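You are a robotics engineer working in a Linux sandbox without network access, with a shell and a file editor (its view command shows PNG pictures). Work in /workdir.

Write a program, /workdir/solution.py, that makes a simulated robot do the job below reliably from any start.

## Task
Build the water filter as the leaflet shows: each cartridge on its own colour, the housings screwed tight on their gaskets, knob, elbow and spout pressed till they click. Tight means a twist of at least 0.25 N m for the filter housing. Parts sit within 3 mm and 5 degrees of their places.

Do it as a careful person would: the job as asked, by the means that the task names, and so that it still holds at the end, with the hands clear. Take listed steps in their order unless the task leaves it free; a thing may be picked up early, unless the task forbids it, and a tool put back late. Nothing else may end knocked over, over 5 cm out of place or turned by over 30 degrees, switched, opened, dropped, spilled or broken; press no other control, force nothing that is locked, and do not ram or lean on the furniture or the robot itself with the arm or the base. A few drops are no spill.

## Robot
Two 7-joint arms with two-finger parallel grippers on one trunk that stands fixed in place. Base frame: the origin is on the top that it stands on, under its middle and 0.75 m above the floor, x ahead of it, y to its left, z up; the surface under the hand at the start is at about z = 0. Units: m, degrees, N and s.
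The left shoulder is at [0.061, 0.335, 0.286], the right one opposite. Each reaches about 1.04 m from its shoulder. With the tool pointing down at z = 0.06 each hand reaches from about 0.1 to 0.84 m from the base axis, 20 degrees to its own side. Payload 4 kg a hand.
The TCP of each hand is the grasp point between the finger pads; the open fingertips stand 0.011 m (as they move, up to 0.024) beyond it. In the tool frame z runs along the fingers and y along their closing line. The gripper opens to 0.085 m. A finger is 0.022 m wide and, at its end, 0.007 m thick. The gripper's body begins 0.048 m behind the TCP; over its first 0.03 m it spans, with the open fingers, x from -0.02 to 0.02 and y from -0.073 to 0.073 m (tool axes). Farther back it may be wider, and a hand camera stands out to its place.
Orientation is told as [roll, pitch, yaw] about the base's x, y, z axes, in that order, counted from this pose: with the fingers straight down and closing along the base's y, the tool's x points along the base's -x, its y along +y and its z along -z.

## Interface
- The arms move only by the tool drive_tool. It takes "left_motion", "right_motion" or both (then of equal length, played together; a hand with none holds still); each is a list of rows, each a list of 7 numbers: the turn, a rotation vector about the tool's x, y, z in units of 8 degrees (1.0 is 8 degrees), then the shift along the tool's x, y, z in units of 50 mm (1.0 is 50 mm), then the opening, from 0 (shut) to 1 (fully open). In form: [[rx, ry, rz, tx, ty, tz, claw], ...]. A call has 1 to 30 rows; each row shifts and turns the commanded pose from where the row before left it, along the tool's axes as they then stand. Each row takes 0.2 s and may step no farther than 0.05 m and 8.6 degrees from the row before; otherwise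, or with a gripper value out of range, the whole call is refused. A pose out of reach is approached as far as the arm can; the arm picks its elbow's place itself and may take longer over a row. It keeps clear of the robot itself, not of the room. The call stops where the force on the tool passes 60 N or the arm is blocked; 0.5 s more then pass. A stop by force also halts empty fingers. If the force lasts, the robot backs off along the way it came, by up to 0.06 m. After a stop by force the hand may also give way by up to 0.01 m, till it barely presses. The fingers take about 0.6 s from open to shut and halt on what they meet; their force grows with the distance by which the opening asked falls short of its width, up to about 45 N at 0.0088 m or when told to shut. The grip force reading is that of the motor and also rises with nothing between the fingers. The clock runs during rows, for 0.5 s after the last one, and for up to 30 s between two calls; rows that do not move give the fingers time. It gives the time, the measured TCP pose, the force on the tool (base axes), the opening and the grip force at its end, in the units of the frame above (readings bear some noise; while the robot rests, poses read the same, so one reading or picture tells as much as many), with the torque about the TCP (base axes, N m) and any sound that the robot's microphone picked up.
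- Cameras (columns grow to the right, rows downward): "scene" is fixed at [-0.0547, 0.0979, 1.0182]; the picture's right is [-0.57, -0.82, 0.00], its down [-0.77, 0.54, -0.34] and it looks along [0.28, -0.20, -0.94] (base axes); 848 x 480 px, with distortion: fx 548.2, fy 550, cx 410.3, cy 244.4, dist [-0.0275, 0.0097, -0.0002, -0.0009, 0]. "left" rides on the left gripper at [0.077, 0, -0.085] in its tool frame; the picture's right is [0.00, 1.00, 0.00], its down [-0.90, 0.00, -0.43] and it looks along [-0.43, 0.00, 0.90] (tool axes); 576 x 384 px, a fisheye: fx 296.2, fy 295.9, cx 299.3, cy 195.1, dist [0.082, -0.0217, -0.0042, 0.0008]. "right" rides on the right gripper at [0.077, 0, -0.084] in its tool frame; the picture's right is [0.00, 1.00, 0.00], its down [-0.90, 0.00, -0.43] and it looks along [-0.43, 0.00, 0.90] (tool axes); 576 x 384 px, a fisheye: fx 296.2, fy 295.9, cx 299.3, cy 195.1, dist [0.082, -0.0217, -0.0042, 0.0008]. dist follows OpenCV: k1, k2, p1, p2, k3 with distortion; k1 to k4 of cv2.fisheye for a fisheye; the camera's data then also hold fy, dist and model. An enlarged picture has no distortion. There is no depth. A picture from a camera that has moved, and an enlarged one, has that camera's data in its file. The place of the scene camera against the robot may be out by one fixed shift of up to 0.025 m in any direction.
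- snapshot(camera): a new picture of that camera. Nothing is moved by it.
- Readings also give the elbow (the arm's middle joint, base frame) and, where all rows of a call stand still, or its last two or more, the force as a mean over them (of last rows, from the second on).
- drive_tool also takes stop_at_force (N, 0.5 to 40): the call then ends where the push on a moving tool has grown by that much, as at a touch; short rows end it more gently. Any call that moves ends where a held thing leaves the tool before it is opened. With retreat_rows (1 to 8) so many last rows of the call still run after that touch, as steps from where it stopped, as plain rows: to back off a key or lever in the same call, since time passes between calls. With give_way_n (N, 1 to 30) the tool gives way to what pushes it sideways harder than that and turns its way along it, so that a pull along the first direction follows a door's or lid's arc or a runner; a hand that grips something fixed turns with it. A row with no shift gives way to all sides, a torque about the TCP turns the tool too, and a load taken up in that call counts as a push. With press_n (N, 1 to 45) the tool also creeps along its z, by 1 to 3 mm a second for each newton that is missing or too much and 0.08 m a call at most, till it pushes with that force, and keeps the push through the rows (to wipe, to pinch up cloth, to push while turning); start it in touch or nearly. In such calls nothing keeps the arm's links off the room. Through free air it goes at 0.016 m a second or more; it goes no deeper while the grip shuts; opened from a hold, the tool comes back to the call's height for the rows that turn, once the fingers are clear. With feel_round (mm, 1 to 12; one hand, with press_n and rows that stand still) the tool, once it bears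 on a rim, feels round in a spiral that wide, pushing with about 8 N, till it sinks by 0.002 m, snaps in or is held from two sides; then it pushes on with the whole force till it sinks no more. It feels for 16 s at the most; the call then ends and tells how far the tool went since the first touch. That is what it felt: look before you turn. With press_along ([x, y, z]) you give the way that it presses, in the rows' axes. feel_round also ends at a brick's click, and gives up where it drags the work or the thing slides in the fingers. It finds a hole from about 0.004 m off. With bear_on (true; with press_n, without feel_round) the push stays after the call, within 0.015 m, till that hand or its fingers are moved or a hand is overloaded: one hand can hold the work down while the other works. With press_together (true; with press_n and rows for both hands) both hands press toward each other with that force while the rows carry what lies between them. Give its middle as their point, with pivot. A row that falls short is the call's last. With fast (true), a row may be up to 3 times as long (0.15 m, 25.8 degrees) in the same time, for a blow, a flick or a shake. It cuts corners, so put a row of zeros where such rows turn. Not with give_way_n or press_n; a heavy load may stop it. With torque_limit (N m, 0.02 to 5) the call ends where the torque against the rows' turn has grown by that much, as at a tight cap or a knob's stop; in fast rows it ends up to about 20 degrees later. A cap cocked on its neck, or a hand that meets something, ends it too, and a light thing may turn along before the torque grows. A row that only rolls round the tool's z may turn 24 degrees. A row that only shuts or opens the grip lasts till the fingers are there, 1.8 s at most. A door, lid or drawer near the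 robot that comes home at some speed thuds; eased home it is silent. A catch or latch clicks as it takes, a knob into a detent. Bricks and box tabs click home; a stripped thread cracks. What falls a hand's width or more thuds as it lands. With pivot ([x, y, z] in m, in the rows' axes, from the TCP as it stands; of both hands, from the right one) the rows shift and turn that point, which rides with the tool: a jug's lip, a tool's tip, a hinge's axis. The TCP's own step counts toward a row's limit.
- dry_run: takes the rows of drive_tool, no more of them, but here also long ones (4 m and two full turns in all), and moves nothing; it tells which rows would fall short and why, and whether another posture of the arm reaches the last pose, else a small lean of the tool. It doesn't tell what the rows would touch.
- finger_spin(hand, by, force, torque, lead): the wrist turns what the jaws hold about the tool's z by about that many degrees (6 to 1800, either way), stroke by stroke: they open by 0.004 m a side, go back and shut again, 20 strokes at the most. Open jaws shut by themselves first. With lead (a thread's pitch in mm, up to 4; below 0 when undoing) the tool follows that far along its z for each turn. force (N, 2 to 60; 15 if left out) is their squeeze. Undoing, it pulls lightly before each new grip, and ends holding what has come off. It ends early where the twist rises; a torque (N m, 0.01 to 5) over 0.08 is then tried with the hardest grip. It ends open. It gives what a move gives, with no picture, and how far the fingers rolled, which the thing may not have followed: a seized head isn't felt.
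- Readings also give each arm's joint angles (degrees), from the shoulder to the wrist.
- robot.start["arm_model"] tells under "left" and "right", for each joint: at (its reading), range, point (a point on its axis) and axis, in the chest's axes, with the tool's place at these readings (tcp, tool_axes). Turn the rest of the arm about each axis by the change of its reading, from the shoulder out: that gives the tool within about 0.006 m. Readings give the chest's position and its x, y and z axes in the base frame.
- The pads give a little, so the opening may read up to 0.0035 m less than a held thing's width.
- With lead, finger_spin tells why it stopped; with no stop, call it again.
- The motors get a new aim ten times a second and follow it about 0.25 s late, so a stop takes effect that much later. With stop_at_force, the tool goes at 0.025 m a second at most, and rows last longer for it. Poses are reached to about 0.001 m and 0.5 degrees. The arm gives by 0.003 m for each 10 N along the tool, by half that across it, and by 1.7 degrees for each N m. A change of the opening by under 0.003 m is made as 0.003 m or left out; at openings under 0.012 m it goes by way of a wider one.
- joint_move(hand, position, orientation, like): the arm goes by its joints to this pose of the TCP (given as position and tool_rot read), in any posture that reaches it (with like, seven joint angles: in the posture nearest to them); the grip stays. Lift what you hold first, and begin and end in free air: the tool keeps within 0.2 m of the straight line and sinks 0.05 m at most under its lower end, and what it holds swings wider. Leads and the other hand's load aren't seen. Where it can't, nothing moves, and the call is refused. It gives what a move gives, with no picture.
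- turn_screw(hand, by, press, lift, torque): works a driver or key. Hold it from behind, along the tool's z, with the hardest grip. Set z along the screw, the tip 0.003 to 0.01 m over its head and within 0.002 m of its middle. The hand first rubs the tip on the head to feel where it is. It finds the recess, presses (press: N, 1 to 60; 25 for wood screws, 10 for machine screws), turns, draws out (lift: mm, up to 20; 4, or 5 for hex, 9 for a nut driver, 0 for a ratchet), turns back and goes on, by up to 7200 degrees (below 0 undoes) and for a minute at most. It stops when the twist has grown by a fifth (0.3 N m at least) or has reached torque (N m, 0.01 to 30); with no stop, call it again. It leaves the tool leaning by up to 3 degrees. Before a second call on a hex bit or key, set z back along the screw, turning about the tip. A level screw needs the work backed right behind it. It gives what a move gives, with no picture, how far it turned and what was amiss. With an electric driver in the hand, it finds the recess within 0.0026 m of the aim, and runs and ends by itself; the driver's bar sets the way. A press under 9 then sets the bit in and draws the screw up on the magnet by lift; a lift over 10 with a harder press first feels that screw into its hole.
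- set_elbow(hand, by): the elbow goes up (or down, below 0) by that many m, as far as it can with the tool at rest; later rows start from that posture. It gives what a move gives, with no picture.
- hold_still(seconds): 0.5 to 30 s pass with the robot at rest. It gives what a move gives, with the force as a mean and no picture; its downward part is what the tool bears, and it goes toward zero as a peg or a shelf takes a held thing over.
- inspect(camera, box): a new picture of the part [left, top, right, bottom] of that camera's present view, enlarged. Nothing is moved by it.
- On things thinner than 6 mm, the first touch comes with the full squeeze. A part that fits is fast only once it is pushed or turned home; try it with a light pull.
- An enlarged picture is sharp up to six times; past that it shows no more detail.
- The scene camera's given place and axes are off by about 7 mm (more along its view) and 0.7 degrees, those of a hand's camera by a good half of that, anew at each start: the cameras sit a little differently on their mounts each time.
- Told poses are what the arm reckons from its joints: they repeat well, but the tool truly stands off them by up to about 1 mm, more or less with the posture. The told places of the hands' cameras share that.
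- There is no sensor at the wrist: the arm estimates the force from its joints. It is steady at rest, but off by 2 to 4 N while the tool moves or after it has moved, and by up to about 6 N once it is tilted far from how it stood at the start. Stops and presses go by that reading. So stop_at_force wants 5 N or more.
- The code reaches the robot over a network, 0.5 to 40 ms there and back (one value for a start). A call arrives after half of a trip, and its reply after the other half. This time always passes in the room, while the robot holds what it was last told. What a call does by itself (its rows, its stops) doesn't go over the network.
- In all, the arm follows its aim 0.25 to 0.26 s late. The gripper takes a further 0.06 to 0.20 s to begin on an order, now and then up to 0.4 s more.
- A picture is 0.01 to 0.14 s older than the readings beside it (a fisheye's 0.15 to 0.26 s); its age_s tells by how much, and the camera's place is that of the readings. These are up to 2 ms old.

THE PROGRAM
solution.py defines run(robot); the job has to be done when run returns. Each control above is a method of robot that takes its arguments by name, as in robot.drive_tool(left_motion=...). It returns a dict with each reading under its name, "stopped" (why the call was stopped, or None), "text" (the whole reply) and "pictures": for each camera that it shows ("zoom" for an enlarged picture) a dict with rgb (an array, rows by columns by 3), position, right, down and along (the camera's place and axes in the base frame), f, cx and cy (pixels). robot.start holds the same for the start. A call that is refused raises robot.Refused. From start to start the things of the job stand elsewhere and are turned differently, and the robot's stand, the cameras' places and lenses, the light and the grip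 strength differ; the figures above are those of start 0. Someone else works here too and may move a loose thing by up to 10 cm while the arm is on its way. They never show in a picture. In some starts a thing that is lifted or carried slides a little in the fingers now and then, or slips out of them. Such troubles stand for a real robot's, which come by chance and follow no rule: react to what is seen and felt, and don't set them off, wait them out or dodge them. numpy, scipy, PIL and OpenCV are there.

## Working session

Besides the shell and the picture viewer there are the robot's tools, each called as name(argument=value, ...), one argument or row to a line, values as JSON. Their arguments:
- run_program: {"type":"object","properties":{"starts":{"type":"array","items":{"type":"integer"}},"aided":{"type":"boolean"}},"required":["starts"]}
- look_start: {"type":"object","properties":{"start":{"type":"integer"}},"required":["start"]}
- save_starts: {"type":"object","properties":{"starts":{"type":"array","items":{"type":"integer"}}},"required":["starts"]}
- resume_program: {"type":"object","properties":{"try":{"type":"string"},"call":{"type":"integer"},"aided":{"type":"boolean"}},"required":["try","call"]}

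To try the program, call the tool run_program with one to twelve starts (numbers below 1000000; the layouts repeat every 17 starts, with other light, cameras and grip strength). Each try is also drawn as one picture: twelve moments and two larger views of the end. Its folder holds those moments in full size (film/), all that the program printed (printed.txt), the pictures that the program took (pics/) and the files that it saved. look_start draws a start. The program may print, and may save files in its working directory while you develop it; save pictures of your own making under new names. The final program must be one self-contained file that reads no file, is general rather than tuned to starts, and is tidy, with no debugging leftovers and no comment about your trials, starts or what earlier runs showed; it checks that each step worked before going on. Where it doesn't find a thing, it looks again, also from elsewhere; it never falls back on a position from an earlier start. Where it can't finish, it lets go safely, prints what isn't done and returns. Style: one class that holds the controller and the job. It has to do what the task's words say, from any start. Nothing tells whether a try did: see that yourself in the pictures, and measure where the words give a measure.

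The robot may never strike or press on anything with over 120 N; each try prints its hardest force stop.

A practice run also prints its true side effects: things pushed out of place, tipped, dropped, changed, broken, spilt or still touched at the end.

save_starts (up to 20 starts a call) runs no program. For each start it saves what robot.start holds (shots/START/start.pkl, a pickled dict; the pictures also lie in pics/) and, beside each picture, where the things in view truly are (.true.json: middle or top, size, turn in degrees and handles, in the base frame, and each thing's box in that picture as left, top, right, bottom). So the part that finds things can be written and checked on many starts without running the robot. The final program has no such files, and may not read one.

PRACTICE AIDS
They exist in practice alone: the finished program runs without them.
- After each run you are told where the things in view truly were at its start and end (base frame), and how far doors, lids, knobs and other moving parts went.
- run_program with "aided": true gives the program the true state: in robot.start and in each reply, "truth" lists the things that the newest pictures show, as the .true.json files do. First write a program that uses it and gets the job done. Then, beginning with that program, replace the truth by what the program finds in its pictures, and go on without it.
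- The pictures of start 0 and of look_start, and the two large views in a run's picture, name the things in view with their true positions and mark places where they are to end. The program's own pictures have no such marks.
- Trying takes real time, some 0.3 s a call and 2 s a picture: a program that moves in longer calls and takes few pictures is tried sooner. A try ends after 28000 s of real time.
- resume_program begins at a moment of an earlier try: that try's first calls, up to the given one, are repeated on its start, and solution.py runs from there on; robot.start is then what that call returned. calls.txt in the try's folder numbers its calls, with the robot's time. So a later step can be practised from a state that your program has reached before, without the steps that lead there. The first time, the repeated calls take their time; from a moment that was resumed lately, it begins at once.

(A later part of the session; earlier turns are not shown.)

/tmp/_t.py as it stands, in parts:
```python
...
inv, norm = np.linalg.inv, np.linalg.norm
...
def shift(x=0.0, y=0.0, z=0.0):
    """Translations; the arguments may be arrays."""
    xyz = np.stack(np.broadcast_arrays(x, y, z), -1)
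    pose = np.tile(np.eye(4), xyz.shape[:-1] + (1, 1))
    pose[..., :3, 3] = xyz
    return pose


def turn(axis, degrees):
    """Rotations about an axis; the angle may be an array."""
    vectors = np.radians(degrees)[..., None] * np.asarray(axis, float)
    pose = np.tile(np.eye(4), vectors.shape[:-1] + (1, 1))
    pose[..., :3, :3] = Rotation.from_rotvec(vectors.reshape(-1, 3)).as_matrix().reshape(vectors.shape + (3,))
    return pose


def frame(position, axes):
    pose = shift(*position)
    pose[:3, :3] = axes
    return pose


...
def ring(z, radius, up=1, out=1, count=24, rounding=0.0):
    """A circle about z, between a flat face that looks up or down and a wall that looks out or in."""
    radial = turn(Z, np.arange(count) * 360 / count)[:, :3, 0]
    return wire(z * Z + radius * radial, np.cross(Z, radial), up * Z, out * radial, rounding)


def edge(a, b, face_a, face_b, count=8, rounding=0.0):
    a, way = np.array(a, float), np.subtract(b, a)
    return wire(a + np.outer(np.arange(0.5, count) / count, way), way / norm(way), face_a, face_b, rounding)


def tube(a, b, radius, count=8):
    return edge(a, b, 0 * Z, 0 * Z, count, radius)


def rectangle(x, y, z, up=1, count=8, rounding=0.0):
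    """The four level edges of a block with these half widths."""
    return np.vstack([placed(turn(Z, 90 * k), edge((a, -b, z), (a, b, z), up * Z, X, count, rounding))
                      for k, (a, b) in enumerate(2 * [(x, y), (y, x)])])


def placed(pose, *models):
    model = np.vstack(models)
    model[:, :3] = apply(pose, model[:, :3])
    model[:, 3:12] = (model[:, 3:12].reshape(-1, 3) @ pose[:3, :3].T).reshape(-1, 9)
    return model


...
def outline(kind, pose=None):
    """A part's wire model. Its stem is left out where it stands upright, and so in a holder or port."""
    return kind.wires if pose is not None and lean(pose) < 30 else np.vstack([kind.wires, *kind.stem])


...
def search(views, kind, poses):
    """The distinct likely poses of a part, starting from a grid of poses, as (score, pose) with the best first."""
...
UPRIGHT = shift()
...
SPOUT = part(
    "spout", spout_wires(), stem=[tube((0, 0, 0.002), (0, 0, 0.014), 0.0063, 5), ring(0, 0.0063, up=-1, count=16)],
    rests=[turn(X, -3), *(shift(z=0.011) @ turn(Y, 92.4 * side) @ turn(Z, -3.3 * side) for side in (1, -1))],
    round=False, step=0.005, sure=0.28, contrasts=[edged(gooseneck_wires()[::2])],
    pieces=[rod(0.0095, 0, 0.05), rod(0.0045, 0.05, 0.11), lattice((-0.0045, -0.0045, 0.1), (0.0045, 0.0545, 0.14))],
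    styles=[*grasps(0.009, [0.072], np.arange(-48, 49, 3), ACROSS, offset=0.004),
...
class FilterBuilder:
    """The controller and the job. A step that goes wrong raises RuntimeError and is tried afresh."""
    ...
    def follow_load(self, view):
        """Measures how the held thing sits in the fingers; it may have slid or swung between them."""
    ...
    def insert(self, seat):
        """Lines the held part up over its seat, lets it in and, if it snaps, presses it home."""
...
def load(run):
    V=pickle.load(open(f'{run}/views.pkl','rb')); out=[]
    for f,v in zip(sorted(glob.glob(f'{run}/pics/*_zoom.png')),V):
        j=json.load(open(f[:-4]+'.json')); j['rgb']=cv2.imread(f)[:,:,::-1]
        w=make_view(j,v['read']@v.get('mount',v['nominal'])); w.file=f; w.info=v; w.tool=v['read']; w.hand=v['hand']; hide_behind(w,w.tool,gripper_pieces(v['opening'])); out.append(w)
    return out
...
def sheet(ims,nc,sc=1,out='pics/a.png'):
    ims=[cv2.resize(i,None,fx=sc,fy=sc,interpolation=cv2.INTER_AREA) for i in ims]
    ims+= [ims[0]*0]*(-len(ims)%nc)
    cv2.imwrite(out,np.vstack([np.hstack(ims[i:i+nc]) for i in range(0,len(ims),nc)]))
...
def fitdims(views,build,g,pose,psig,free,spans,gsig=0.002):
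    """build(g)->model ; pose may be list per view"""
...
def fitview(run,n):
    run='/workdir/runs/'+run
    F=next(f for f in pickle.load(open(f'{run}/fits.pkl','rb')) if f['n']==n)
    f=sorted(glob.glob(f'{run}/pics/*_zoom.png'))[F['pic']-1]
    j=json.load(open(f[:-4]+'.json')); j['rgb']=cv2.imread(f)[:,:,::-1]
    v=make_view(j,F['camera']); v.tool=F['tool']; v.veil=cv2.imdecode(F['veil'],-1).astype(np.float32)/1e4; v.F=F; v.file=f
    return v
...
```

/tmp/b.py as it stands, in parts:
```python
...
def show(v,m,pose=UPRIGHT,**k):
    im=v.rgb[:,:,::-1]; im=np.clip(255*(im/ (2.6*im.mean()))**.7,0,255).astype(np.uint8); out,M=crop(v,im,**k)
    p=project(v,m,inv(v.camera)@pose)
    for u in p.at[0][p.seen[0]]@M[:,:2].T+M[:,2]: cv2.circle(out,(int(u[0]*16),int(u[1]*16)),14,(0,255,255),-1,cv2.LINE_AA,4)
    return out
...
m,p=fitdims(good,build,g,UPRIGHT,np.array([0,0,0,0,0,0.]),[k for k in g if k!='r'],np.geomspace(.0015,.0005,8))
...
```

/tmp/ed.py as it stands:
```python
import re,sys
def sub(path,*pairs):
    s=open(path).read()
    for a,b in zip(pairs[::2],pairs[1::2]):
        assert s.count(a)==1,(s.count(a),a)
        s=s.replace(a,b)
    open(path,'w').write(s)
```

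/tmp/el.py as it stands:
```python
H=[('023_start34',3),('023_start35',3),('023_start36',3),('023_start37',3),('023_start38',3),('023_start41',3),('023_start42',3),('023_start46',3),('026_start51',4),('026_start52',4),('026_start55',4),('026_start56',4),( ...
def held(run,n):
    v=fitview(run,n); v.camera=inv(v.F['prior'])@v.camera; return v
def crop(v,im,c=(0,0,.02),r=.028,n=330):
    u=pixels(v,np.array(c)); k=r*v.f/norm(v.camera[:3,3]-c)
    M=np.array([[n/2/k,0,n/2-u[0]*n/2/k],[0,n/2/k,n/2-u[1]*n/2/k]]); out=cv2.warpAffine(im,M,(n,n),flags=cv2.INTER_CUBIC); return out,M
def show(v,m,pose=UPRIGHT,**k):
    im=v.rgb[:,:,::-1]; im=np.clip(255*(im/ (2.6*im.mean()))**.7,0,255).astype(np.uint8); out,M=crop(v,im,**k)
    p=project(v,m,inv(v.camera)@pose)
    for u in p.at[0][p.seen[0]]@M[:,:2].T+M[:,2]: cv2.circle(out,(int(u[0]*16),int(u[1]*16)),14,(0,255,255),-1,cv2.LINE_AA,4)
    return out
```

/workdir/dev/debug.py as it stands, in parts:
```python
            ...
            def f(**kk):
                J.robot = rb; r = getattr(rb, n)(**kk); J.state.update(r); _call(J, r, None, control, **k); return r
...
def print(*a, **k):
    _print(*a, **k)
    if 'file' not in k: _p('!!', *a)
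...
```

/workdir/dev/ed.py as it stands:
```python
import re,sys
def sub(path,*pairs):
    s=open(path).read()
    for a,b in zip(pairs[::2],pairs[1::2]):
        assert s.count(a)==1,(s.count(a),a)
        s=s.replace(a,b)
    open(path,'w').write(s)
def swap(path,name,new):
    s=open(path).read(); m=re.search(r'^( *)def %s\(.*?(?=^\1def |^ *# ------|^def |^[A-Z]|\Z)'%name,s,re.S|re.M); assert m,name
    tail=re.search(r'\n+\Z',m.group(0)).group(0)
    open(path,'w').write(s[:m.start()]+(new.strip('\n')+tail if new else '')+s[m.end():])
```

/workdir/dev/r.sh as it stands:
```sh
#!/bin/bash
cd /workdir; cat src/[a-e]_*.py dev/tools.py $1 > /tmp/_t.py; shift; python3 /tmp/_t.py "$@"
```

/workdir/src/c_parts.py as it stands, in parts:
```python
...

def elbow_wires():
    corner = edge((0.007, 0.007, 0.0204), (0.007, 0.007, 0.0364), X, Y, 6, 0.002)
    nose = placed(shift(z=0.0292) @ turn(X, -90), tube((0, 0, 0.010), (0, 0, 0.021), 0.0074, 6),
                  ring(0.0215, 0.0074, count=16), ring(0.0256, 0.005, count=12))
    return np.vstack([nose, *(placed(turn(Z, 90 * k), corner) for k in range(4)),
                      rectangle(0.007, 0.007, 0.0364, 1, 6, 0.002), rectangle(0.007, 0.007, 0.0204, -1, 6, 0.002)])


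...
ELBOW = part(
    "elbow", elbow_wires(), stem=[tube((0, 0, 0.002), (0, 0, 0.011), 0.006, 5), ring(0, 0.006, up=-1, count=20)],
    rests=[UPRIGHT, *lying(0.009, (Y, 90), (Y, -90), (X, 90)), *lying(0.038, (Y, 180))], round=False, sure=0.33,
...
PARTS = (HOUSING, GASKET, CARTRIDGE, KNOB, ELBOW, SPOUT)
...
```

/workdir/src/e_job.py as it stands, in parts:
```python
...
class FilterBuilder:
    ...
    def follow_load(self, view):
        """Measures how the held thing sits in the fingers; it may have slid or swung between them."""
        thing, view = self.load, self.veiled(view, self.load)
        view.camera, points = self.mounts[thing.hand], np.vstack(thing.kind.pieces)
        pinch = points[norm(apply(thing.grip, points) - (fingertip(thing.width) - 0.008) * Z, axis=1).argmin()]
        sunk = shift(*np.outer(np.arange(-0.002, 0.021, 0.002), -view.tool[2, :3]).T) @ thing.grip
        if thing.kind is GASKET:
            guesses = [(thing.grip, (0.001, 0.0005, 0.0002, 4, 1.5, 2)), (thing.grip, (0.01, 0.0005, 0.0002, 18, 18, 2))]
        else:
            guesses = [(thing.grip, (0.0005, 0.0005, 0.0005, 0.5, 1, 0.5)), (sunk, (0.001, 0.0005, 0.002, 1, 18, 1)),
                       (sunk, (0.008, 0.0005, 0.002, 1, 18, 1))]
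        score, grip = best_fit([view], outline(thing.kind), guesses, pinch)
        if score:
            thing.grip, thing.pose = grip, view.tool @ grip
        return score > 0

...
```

View /workdir/pics/a.png

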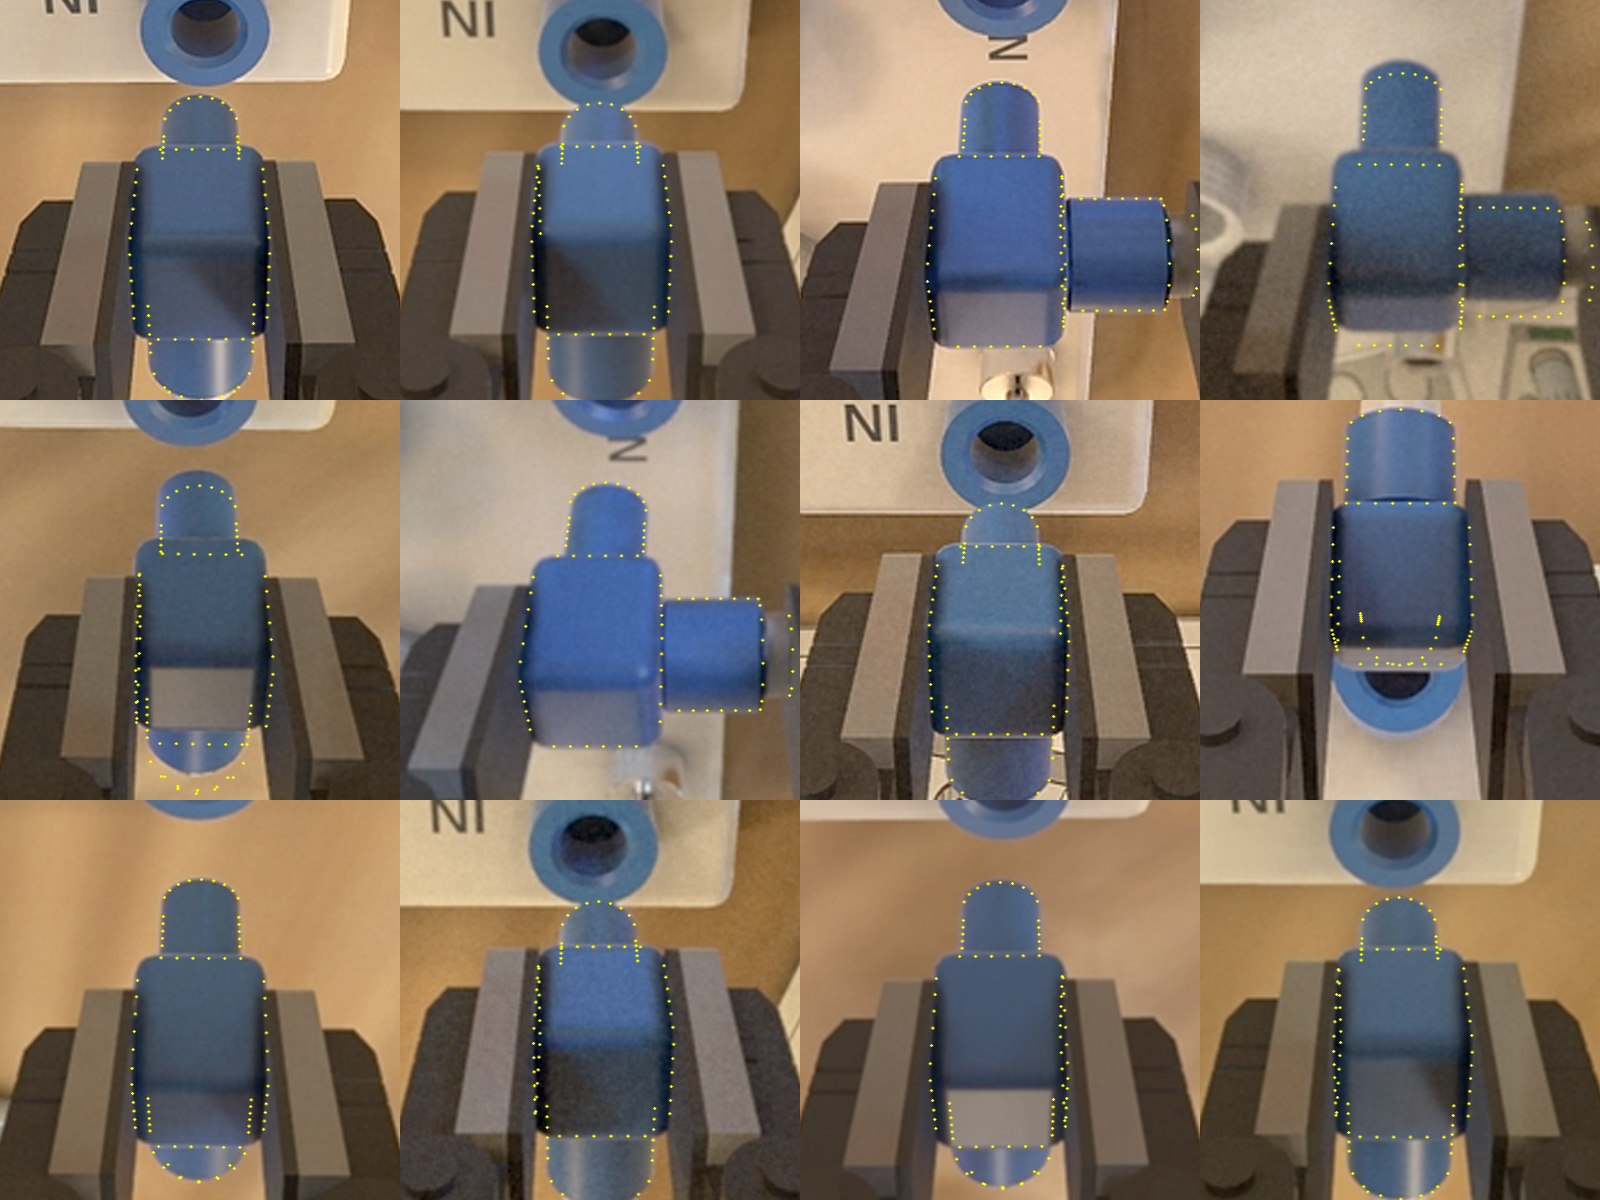

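```bash
cd /workdir; cat > /tmp/e5.py <<'E'
import sys; sys.path.insert(0,'/workdir/dev')
from ed import *
swap('src/c_parts.py','elbow_wires','''def elbow_wires():
    corner = edge((0.0066, 0.0066, 0.0202), (0.0066, 0.0066, 0.0364), X, Y, 6, 0.002)
    nose = placed(shift(z=0.0291) @ turn(X, -90), tube((0, 0, 0.010), (0, 0, 0.021), 0.0073, 6),
                  ring(0.0214, 0.0073, count=16), ring(0.0253, 0.0052, count=12))
    return np.vstack([nose, *(placed(turn(Z, 90 * k), corner) for k in range(4)),
                      rectangle(0.0066, 0.0066, 0.0364, 1, 6, 0.002), rectangle(0.0066, 0.0066, 0.0202, -1, 6, 0.002)])
''')
sub('src/c_parts.py','stem=[tube((0, 0, 0.002), (0, 0, 0.011), 0.006, 5), ring(0, 0.006, up=-1, count=20)]','stem=[tube((0, 0, 0.003), (0, 0, 0.011), 0.0057, 5), ring(0.0024, 0.0057, -1, count=20)]')
E
python3 /tmp/e5.py
cat > /tmp/ld.py <<'E'
import re
def loads(run):
    out=[]; kind=None
    for l in open(f'/workdir/runs/{run}/log.txt'):
        m=re.search(r'load #(\d+) (\S+) (\S+) d (.*)',l)
        if m: out.append((int(m[1]),m[2],m[4]))
    F={f['n']:f for f in pickle.load(open(f'/workdir/runs/{run}/fits.pkl','rb'))}
    return [(n,F[n]['name'],s,d) for n,s,d in out]
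KINDS={k.name:k for k in PARTS}
def ps(p): return '(%.1f %.1f %.1f|%.1f %.1f %.1f)' % (*p[:3, 3] * 1e3, *Rotation.from_matrix(p[:3, :3]).as_rotvec(degrees=True))
def refit(run,n):
    v=fitview(run,n); F=v.F; kind=KINDS[F['name']]
    J=Record(load=Record(kind=kind,grip=F['prior'],hand='left',width=kind.widths[0]),mounts={'left':F['camera']},veiled=lambda v,t:v)
    sc=[]
    global best_fit
    b=best_fit
    def bf(*a): r=b(*a); sc.append(r[0]); return r
    best_fit=bf; FilterBuilder.follow_load(J,v); best_fit=b
    return v,J.load.grip,sc[0]
E
cat > /tmp/a.py <<'E'
import glob
for r in sorted(glob.glob('runs/023_*')+glob.glob('runs/026_*')):
    r=r[5:]
    if not os.path.exists(f'runs/{r}/fits.pkl'): continue
    n,k,s,d=[l for l in loads(r) if l[1]=='elbow'][0]
    v,g,sc=refit(r,n); p=v.F['prior']
    print(r,n,s,d,'-> %.2f'%sc,ps(frame(g[:3,3]-p[:3,3],g[:3,:3]@p[:3,:3].T)))
E
cat /tmp/el.py /tmp/ld.py /tmp/a.py > /tmp/b.py; dev/r.sh /tmp/b.py
```

```text
023_start34 3 0.58 (-2.0 -0.2 1.7|0.6 -2.2 0.5) -> 0.66 (0.3 -0.2 0.1|-0.0 0.2 -0.1)
023_start35 3 0.38 (0.1 -0.4 0.5|0.0 -0.3 -0.3) -> 0.53 (0.2 -0.1 0.3|0.2 0.3 0.1)
023_start36 3 0.60 (-2.9 -0.6 1.6|0.9 -4.4 0.1) -> 0.63 (0.2 -0.4 -0.2|0.3 0.6 0.0)
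023_start37 3 0.52 (-3.4 -0.7 5.4|0.8 -9.1 -0.4) -> 0.48 (1.6 -0.4 0.7|0.4 0.7 -0.0)
023_start38 3 0.55 (-1.7 -0.1 5.1|-0.0 -3.0 -1.1) -> 0.61 (2.5 -0.4 0.7|0.4 2.2 -0.2)
023_start41 3 0.63 (-3.4 -0.2 1.9|0.0 -4.9 -0.3) -> 0.73 (-0.3 0.1 0.0|-0.5 -0.1 0.0)
023_start42 3 0.39 (0.3 -0.3 0.1|0.1 0.4 0.1) -> 0.50 (0.0 -0.3 0.1|0.0 -0.1 -0.0)
023_start46 3 0.48 (1.3 -0.6 8.4|0.1 10.6 1.1) -> 0.47 (2.1 0.4 10.4|-0.0 13.8 -0.6)
026_start51 4 0.57 (-5.9 -0.1 7.3|-0.1 -3.7 0.0) -> 0.61 (0.2 -0.1 0.2|-0.2 0.2 0.0)
026_start52 4 0.41 (-0.1 0.0 0.2|0.6 -0.6 0.2) -> 0.53 (0.1 0.1 0.1|-0.1 0.5 0.1)
026_start55 4 0.52 (-0.4 0.1 0.3|0.3 -0.5 0.5) -> 0.71 (0.2 0.0 -0.0|-0.1 0.5 0.4)
026_start56 4 0.45 (-0.7 -0.2 0.2|-0.3 -0.6 -0.3) -> 0.57 (0.2 -0.1 -0.1|-0.1 0.7 -0.0)
026_start59 4 0.52 (0.3 -0.1 0.2|0.3 0.3 -0.3) -> 0.65 (0.3 -0.8 -0.0|1.2 0.1 -0.3)
026_start63 7 0.43 (0.2 -0.2 -0.0|-0.2 0.9 -0.7) -> 0.54 (0.1 -0.1 0.0|0.0 0.3 -0.1)
```

```bash
cd /workdir; cat > /tmp/a.py <<'E'
import glob
for kind in ('knob','spout','cartridge','housing'):
  print(kind)
  for r in sorted(glob.glob('runs/023_*')+glob.glob('runs/026_*')):
    r=r[5:]
    if not os.path.exists(f'runs/{r}/fits.pkl') or (kind!='knob' and r<'026'): continue
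    L=[l for l in loads(r) if l[1]==kind]
    print('  ',r,' '.join('%d %s %s'%(n,s,d) for n,k,s,d in (L[:2] if kind in('knob','spout') else L[::2])))
E
cat /tmp/el.py /tmp/ld.py /tmp/a.py > /tmp/b.py; dev/r.sh /tmp/b.py
```

```text
knob
   023_start34 11 0.72 (0.0 -0.1 0.1|-0.0 0.1 -0.0) 13 0.69 (0.0 -0.0 0.1|-0.0 0.1 0.0)
   023_start35 11 0.75 (-0.1 -0.0 0.0|-0.0 -0.1 0.0) 13 0.74 (-0.0 0.1 0.0|-0.0 -0.1 -0.0)
   023_start36 11 0.71 (-0.1 -0.2 -0.1|-0.1 -0.0 0.0) 13 0.72 (0.0 0.1 0.0|-0.1 -0.0 0.0)
   023_start37 11 0.61 (-0.2 -0.0 -0.0|0.1 -0.1 -0.0) 13 0.60 (0.1 0.0 0.1|0.1 0.0 -0.0)
   023_start38 11 0.71 (-0.0 -0.1 0.1|-0.0 -0.0 -0.0) 13 0.68 (0.0 0.0 0.1|-0.1 -0.1 0.0)
   023_start41 11 0.65 (0.2 -0.3 0.2|0.0 0.1 -0.0) 13 0.57 (0.0 0.0 0.1|0.1 -0.0 -0.0)
   023_start42 11 0.63 (-0.0 0.0 -0.0|0.0 0.0 -0.0) 13 0.66 (0.0 0.0 -0.1|0.0 0.1 0.0)
   023_start46 
   026_start51 16 0.66 (-0.2 0.1 -0.1|0.1 -0.1 -0.0) 18 0.68 (0.1 -0.0 0.1|0.1 0.1 -0.0)
   026_start52 12 0.73 (0.1 -0.0 0.1|-0.0 -0.1 0.0) 14 0.66 (-0.0 0.1 0.0|-0.0 -0.1 0.0)
   026_start55 12 0.72 (-0.0 -0.0 0.1|0.0 0.1 -0.0) 14 0.71 (0.0 -0.0 0.1|0.0 0.1 -0.0)
   026_start56 14 0.66 (-0.0 0.0 0.1|0.0 -0.1 -0.0) 16 0.63 (-0.1 0.1 0.0|0.0 -0.1 -0.0)
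   026_start59 12 0.60 (-0.0 -0.1 0.0|0.0 -0.0 -0.0) 14 0.64 (0.0 -0.0 0.0|-0.0 0.1 0.0)
   026_start63 15 0.69 (-0.2 -0.2 -0.0|0.0 -0.1 -0.0) 17 0.72 (-0.1 0.0 0.1|-0.0 -0.1 0.0)
spout
   026_start51 111 0.24 (1.5 -0.6 -0.2|0.4 1.0 0.1) 113 0.22 (-0.2 0.6 0.2|-0.3 -0.2 0.4)
   026_start52 112 0.35 (0.3 0.2 -0.2|-0.3 0.2 -0.0) 114 0.30 (-0.3 -0.4 0.2|0.1 -0.3 -0.2)
   026_start55 113 0.35 (0.2 -0.1 0.0|-0.2 0.2 0.0) 115 0.34 (0.3 0.0 -0.0|-0.0 0.2 0.2)
   026_start56 110 0.27 (0.6 -0.2 -0.1|-0.1 0.3 0.0) 112 0.26 (0.3 0.4 -0.2|-0.2 0.3 0.2)
   026_start59 
   026_start63 108 0.40 (0.6 -0.4 -0.1|0.2 0.3 -0.2) 110 0.34 (0.1 -0.0 -0.1|0.0 0.1 0.1)
cartridge
   026_start51 48 0.56 (0.3 -0.1 -0.0|-0.0 0.2 0.0) 56 0.60 (-0.1 0.1 0.0|-0.0 -0.1 0.0) 64 0.59 (0.0 0.2 -0.1|-0.1 0.1 -0.0)
   026_start52 44 0.47 (0.3 -0.0 0.1|-0.0 0.2 0.0) 52 0.48 (-0.1 -0.2 0.0|0.0 -0.1 -0.0) 60 0.59 (0.2 -0.1 -0.1|0.3 0.2 -0.0)
   026_start55 44 0.57 (0.2 -0.0 -0.1|-0.2 0.2 0.0) 52 0.63 (0.1 0.0 -0.1|0.0 0.2 0.0) 60 0.60 (0.2 -0.1 0.0|0.1 0.1 0.0)
   026_start56 46 0.54 (0.3 -0.1 0.0|-0.0 0.2 0.0) 54 0.56 (0.0 0.0 -0.1|-0.2 -0.0 0.0) 62 0.56 (0.2 0.0 -0.0|-0.1 0.2 -0.0)
   026_start59 48 0.50 (0.1 0.2 -0.1|-0.2 0.2 0.0) 56 0.61 (-0.2 -0.5 -0.2|0.2 0.0 -0.0) 64 0.56 (0.2 -0.0 -0.1|0.0 0.1 0.0)
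   026_start63 47 0.58 (0.1 -0.1 -0.0|-0.0 0.1 0.0) 55 0.66 (0.2 -0.2 -0.1|-0.0 0.1 -0.0) 63 0.62 (0.1 0.1 0.0|-0.2 0.1 -0.0)
housing
   026_start51 72 0.49 (0.0 0.2 -0.1|-0.1 0.1 -0.0) 84 0.49 (2.3 -0.5 5.0|0.2 -0.6 -0.0) 98 0.53 (-0.1 0.2 -0.0|-0.0 -0.1 0.0)
   026_start52 68 0.47 (0.0 -0.1 -0.1|0.0 -0.0 -0.0) 82 0.55 (0.2 -0.1 0.3|-0.0 0.1 -0.0) 96 0.38 (-0.0 0.0 0.0|-0.0 0.0 -0.0) 100 0.48 (0.1 0.1 -0.2|-0.0 0.3 0.1)
   026_start55 68 0.46 (0.1 -0.3 -0.1|0.1 0.0 -0.0) 85 0.52 (0.1 -0.1 -0.0|0.0 0.3 0.0) 97 0.39 (-0.0 -0.1 0.3|-0.0 0.1 -0.1) 102 0.50 (0.3 0.0 -0.5|-0.0 0.5 0.0)
   026_start56 70 0.44 (0.1 -0.1 -0.1|0.1 -0.0 -0.0) 82 0.51 (-0.1 -0.1 -0.1|0.1 -0.0 -0.0) 94 0.42 (-0.3 0.2 -0.0|0.0 0.1 0.2) 99 0.43 (-0.1 -0.5 -0.1|0.1 -0.0 -0.2)
   026_start59 72 0.48 (0.1 -0.1 0.1|0.0 -0.0 -0.0) 84 0.29 (-0.1 0.0 0.0|0.1 0.3 0.2) 89 0.56 (-0.0 -0.3 0.1|0.2 -0.0 -0.3)
   026_start63 3 0.54 (0.0 -0.1 0.1|0.0 0.1 -0.1) 73 0.45 (0.0 -0.0 0.1|-0.0 0.0 -0.0) 85 0.62 (0.0 0.3 0.2|-0.1 0.1 -0.2) 97 0.47 (0.0 -0.0 0.0|-0.0 0.1 0.0)
```

```bash
cd /workdir; cat > /tmp/a.py <<'E'
S=[('026_start51',111),('026_start51',113),('026_start52',112),('026_start55',113),('026_start56',110),('026_start63',108)]
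ims=[]
for h in S:
    v=fitview(*h); v.camera=inv(v.F['pose'])@v.camera
    ims.append(show(v,outline(SPOUT),c=(0,0.01,.07),r=.06,n=530))
sheet(ims,3)
E
cat /tmp/el.py /tmp/ld.py /tmp/a.py > /tmp/b.py; dev/r.sh /tmp/b.py
```

```text
(no output)
```

View /workdir/pics/a.png

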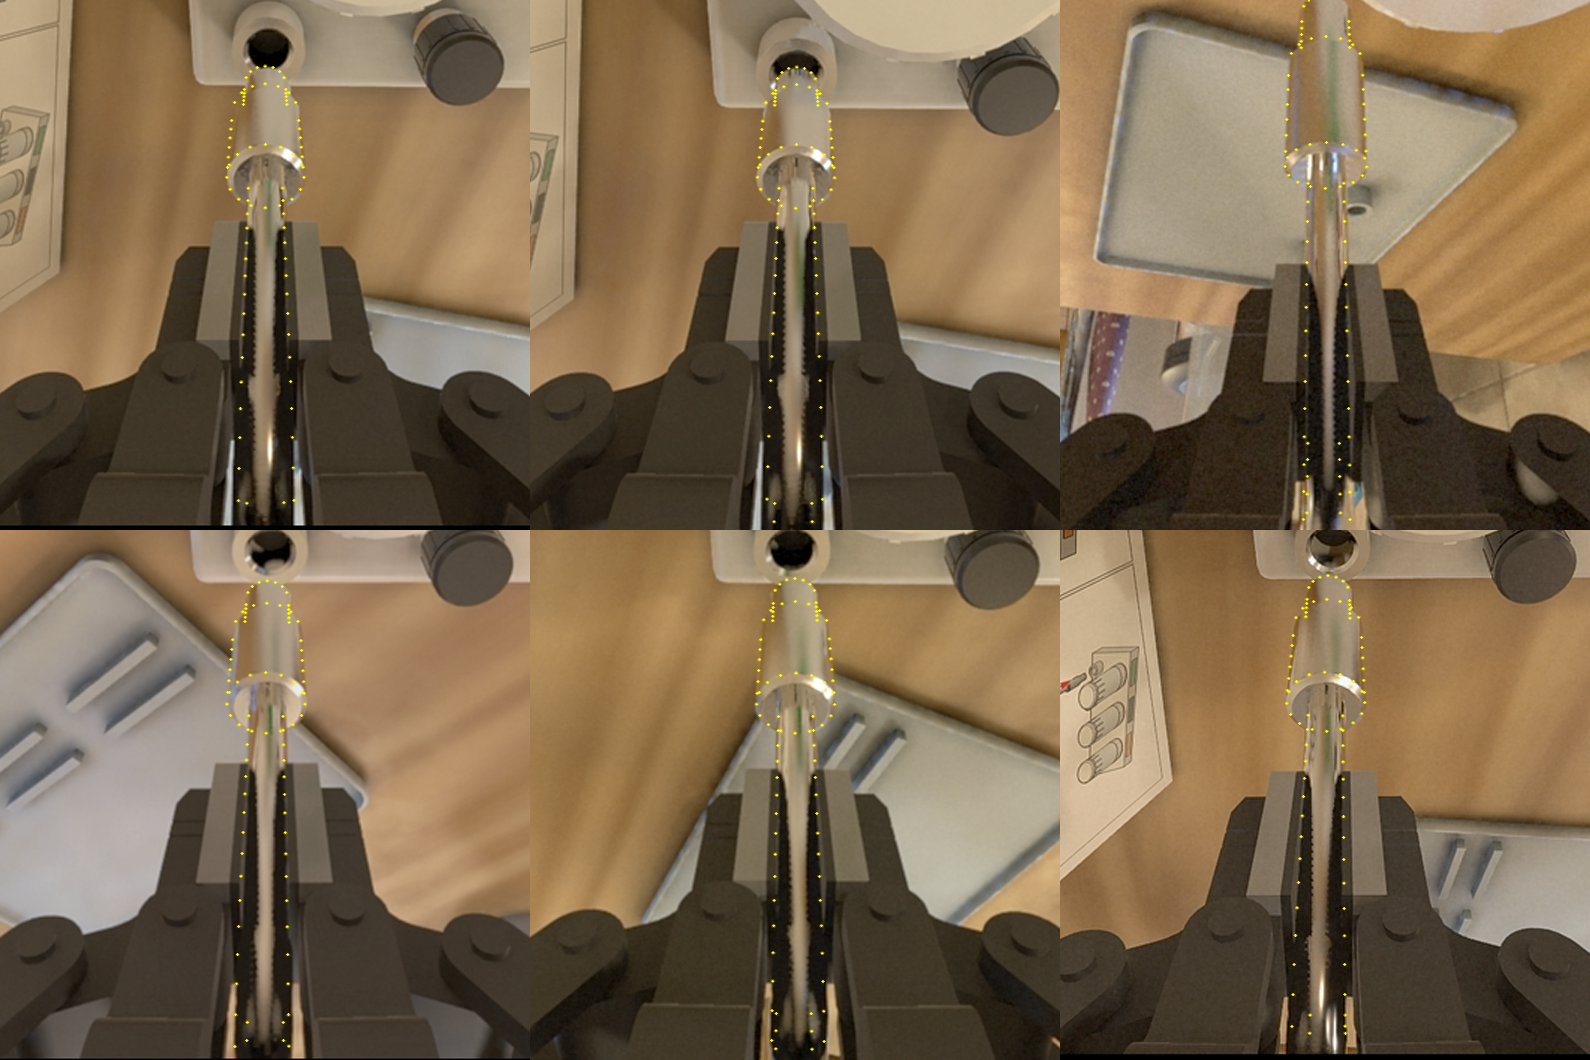

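```bash
cd /workdir; cat > /tmp/e6.py <<'E'
import sys; sys.path.insert(0,'/workdir/dev')
from ed import *
sub('src/e_job.py','''        score, grip = best_fit([view], outline(thing.kind), guesses, pinch)
''','''        wires = outline(thing.kind)
        if thing.kind is SPOUT:  # near the fingers it mirrors them and shows no edges
            wires = wires[wires[:, 2] < 0.07]
        score, grip = best_fit([view], wires, guesses, pinch)
''')
E
python3 /tmp/e6.py
cat > /tmp/a.py <<'E'
import glob
for r in sorted(glob.glob('runs/026_*')):
    r=r[5:]
    for n,k,s,d in [l for l in loads(r) if l[1]=='spout']:
        v,g,sc=refit(r,n); p=v.F['prior']
        print(r,n,s,d,'-> %.2f'%sc,ps(frame(g[:3,3]-p[:3,3],g[:3,:3]@p[:3,:3].T)))
E
cat /tmp/el.py /tmp/ld.py /tmp/a.py > /tmp/b.py; dev/r.sh /tmp/b.py; cat dev/lg.sh; grep -n "INSTALL\|!!\|screw\|find_base" runs/026_start59/log.txt | tail -30
```

```text
026_start51 111 0.24 (1.5 -0.6 -0.2|0.4 1.0 0.1) -> 0.35 (0.0 0.2 4.7|-0.2 4.8 0.0)
026_start51 113 0.22 (-0.2 0.6 0.2|-0.3 -0.2 0.4) -> 0.35 (5.0 0.8 -0.4|-0.7 5.5 0.1)
026_start52 112 0.35 (0.3 0.2 -0.2|-0.3 0.2 -0.0) -> 0.47 (0.3 0.2 -0.4|-0.3 0.3 0.1)
026_start52 114 0.30 (-0.3 -0.4 0.2|0.1 -0.3 -0.2) -> 0.48 (-0.3 -0.0 0.2|-0.1 -0.2 0.0)
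026_start55 113 0.35 (0.2 -0.1 0.0|-0.2 0.2 0.0) -> 0.48 (0.2 0.4 0.1|-0.3 0.0 0.1)
026_start55 115 0.34 (0.3 0.0 -0.0|-0.0 0.2 0.2) -> 0.40 (0.4 0.2 -0.1|0.1 0.3 0.0)
026_start56 110 0.27 (0.6 -0.2 -0.1|-0.1 0.3 0.0) -> 0.36 (0.6 -0.2 -0.1|0.0 0.3 -0.0)
026_start56 112 0.26 (0.3 0.4 -0.2|-0.2 0.3 0.2) -> 0.32 (0.2 0.4 -0.2|-0.1 0.2 0.0)
026_start63 108 0.40 (0.6 -0.4 -0.1|0.2 0.3 -0.2) -> 0.44 (0.6 -0.3 -0.3|0.0 0.4 -0.0)
026_start63 110 0.34 (0.1 -0.0 -0.1|0.0 0.1 0.1) -> 0.35 (0.0 0.1 -0.1|-0.1 0.1 0.0)
#!/bin/bash
# dev/lg.sh RUN [from-regex] : compact log
grep -v "      \. " /workdir/runs/$1/log.txt | awk -v p="${2:-.}" '$0~p{f=1} f' | cut -c1-170
5:  13.0   find_base
15:  56.9   find_base
22:  86.8 INSTALL elbow
88: 181.8 INSTALL knob
128: 226.6 INSTALL gasket
165: 265.7 INSTALL gasket
203: 314.3 INSTALL gasket
254: 374.2 INSTALL cartridge
290: 425.9 INSTALL cartridge
324: 467.3 INSTALL cartridge
361: 517.3 INSTALL housing
400: 568.4   screw
434: 710.5 INSTALL housing
497: 826.5   screw
530: 970.3 !! housing: the housing doesn't show on its seat
557:1038.4 !! housing: it doesn't come up
574:1065.3 !! housing: it doesn't come up
589:1082.6 !! housing: it doesn't come up
604:1100.2 !! housing: it doesn't come up
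621:1116.8 !! housing: it doesn't come up
636:1131.9 !! housing: it doesn't come up
652:1147.5 !! housing: it doesn't come up
667:1161.4 !! housing: it doesn't come up
680:1176.6 !! housing: it doesn't come up
693:1191.3 !! housing: it doesn't come up
710:1218.0 !! housing: it doesn't come up
727:1245.5 !! housing: it doesn't come up
746:1265.7 !! housing: it doesn't come up
764:1283.4 !! housing: it doesn't come up
765:1283.4 !! Stopped, as the housing couldn't be fitted. Not done: housing, housing, spout
```

```bash
cd /workdir; cat > /tmp/a.py <<'E'
ims=[]; W=outline(SPOUT); W=W[W[:,2]<.07]
for h in [('026_start51',111),('026_start51',113),('026_start56',112)]:
    v,g,sc=refit(*h); p=v.F['prior']; v=fitview(*h)
    q=best_fit([v],W,[(p,(0.0005,0.0005,0.0005,.5,1,.5))],np.array([0,0,.078]))
    print(h,sc,q[0])
    for pose in (q[1],g):
        w=Record(**vars(v)); w.camera=inv(pose)@v.camera
        ims.append(show(w,W,c=(0,0.0,.03),r=.024,n=500))
sheet(ims[::2]+ims[1::2],3)
E
cat /tmp/el.py /tmp/ld.py /tmp/a.py > /tmp/b.py; dev/r.sh /tmp/b.py;  grep -A40 "INSTALL spout" runs/026_start51/log.txt | tail -24 | cut -c1-200
```

```text
('026_start51', 111) 0.34644056955973307 0.2470099449157715
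('026_start51', 113) 0.3485753377278646 0.23198453585306802
('026_start56', 112) 0.32297776540120443 0.32297776540120443
1144.8       . d r 10 [354.1, -412.4, 146.4] F [0.4, 0.3, -3.1] T -0.01 w 0.0088 q [3, 94] 20 
1145.8    follow holder #110 0.69 True d (0.4 -0.2 0.0|0.1 -0.0 -0.0)
1145.8   insert
1147.7       . d r 5 [354.0, -412.3, 260.7] F [0.0, -0.5, -2.6] T 0.01 w 0.0088 q [2, 97] 
1153.6       . j r 0 [445.3, -238.3, 266.7] F [-0.1, -2.0, -1.3] T 0.11 w 0.0088 q [1, -6] 
1159.5       . j r 0 [429.0, -13.3, 259.7] F [0.7, -1.1, -0.7] T 0.04 w 0.0088 q [1, -110] 
1160.8       . d r 4 [428.7, -13.5, 176.0] F [-1.1, -1.0, 0.9] T 0.09 w 0.0088 q [1, -108] 
1161.8    load #111 0.24 True d (1.5 -0.6 -0.2|0.4 1.0 0.1)
1161.8    follow base #112 0.79 True d (0.1 1.1 0.1|0.0 0.0 -0.1)
1163.6       . d r 1 [429.6, -12.9, 176.5] F [-1.2, -1.2, 0.6] T 0.11 w 0.0088 q [0, -107] 
1163.6       . settled (0.0 -0.3 0.0|-0.3 -0.1 0.0)
1165.1       . d r 5 [429.4, -13.7, 152.9] F [0.6, -0.7, -1.6] T 0.11 w 0.0088 q [0, -106] 8 
1166.1    load #113 0.22 True d (-0.2 0.6 0.2|-0.3 -0.2 0.4)
1166.1    follow base #114 0.75 True d (0.1 -0.0 0.0|0.0 0.0 0.0)
1167.8       . d r 1 [430.0, -12.5, 152.6] F [0.6, -1.1, -0.4] T 0.12 w 0.0088 q [0, -107] 
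1167.8       . settled (-0.1 -0.6 0.1|-0.2 0.2 0.5)
1173.5       . d r 27 [429.3, -12.5, 128.5] F [-0.8, -2.4, 0.6] T 0.07 w 0.0088 q [0, -106] 7 row 26 (right hand): touch
1174.4       . d r 2 [429.0, -12.3, 128.4] F [-0.4, -4.0, 3.8] T 0.12 w 0.0088 q [0, -106] 
1175.3       . d r 2 [429.2, -12.3, 128.4] F [-1.0, -3.8, 5.8] T 0.12 w 0.0088 q [0, -106] 
1176.2       . d r 2 [429.2, -12.1, 128.3] F [-1.1, -5.1, 9.6] T 0.1 w 0.0088 q [0, -106] 
1177.1       . d r 2 [429.4, -12.0, 128.2] F [-1.6, -5.2, 12.9] T 0.11 w 0.0088 q [0, -106] 
1178.0       . d r 2 [428.8, -12.2, 127.1] F [-4.1, -5.8, 16.2] T 0.12 w 0.0088 q [0, -106]  heard: snap
1178.7       . d r 1 [428.7, -12.2, 127.1] F [-1.4, -2.5, 6.4] T 0.09 w 0.0088 q [0, -106] 
1178.7    press True
```

View /workdir/pics/a.png

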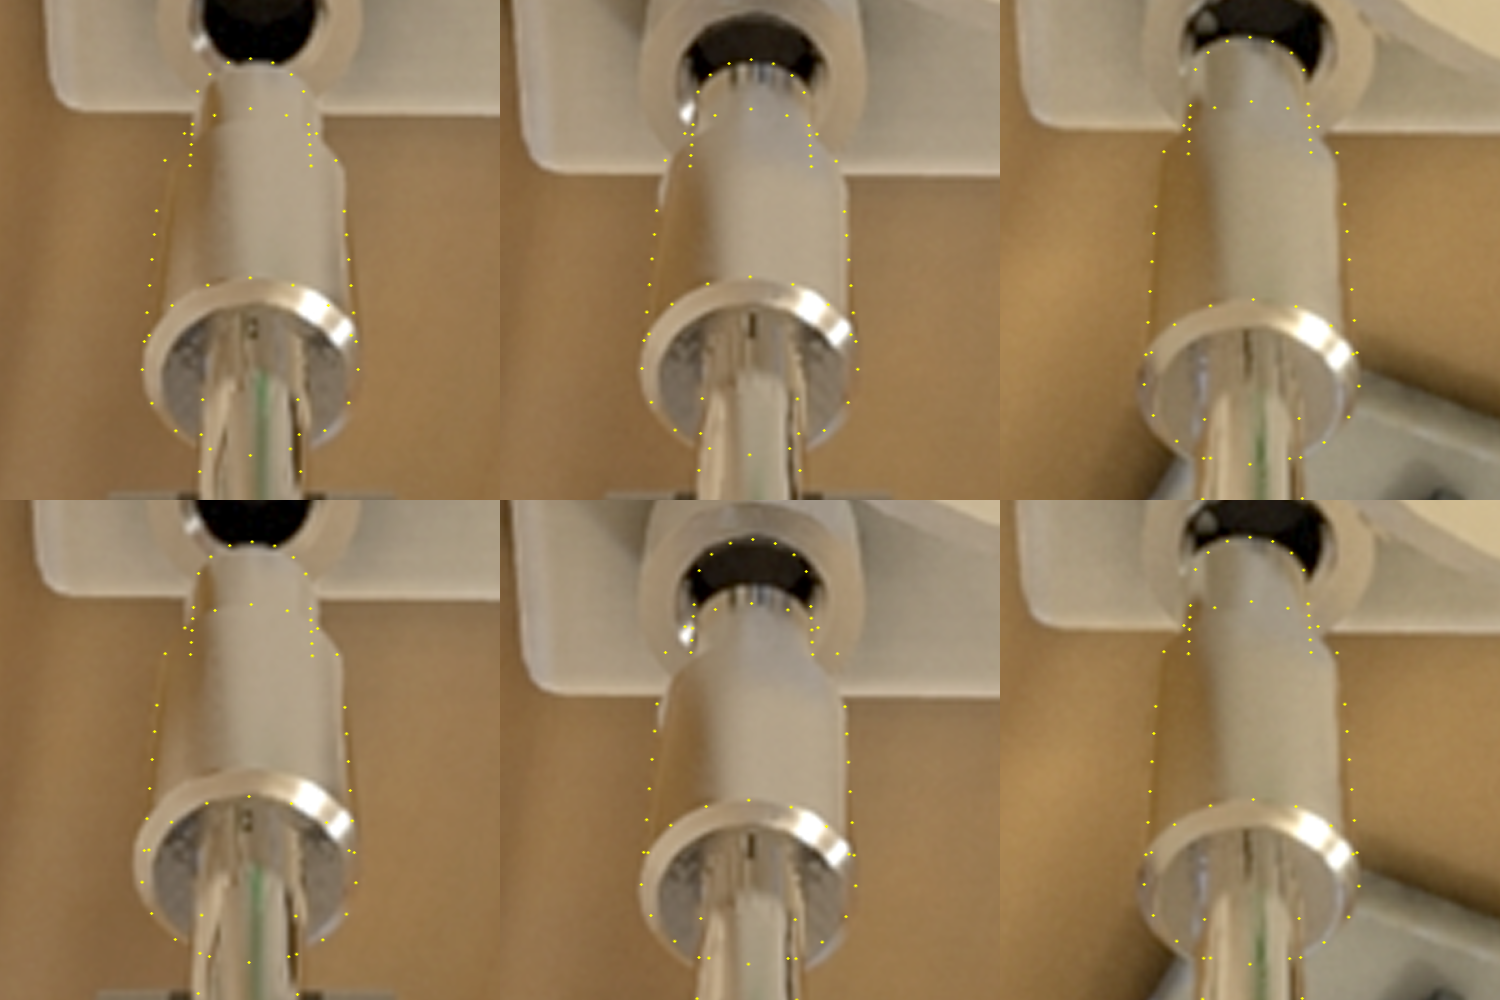

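```bash
cd /workdir; cat > /tmp/a.py <<'E'
import glob
V=[]
for r in sorted(glob.glob('runs/026_*')+glob.glob('runs/023_*')):
    r=r[5:]
    if not os.path.exists(f'runs/{r}/fits.pkl'): continue
    for n,k,s,d in [l for l in loads(r) if l[1]=='spout'][:1]:
        v=fitview(r,n); v.camera=inv(v.F['pose'])@v.camera; V.append(v); print(r,n,s,d)
def build(g):
    return np.vstack([ring(g['lo'], g['r'], up=-1, count=16), tube((0, 0, 0.022), (0, 0, 0.044), g['r'], 8),
                      ring(g['hi'], g['cr'], count=24), ring(g['hi2'], g['cr2'], out=0, count=24), tube((0, 0, 0.056), (0, 0, 0.07), g['t'], 6),
                      tube((0, 0, 0.003), (0, 0, 0.010), g['sr'], 5), ring(g['f'], g['sr'], up=-1, count=16)])
g=dict(lo=.02,r=.009,hi=.0495,cr=.0092,hi2=.051,cr2=.0078,t=.004,sr=.006,f=0.0005)
m,p=fitdims(V,build,g,UPRIGHT,np.array([0,0,0,0,0,0.]),list(g),np.geomspace(.001,.0005,8))
sheet([show(v,m,c=(0,0.0,.03),r=.024,n=400) for v in V[:12]],4)
E
cat /tmp/el.py /tmp/ld.py /tmp/a.py > /tmp/b.py; dev/r.sh /tmp/b.py
```

```text
023_start34 119 0.00 (0.0 0.0 0.0|0.0 0.0 0.0)
023_start35 114 0.31 (0.3 0.1 -0.2|-0.2 0.1 -0.1)
023_start36 109 0.26 (1.3 0.6 -0.2|-0.5 0.9 -0.0)
023_start37 110 0.24 (0.3 -0.7 -0.2|0.4 0.4 0.1)
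023_start38 120 0.21 (6.8 1.3 17.7|-0.6 4.2 0.3)
023_start41 112 0.00 (0.0 0.0 0.0|0.0 0.0 0.0)
026_start51 111 0.24 (1.5 -0.6 -0.2|0.4 1.0 0.1)
026_start52 112 0.35 (0.3 0.2 -0.2|-0.3 0.2 -0.0)
026_start55 113 0.35 (0.2 -0.1 0.0|-0.2 0.2 0.0)
026_start56 110 0.27 (0.6 -0.2 -0.1|-0.1 0.3 0.0)
026_start63 108 0.40 (0.6 -0.4 -0.1|0.2 0.3 -0.2)
share 0.61 pose [-0.  0.  0.] [-0. -0. -0.] {'lo': 19.66, 'r': 9.46, 'hi': 49.52, 'cr': 9.08, 'hi2': 51.87, 'cr2': 7.84, 't': 4.38, 'sr': 6.76, 'f': 0.54}
```

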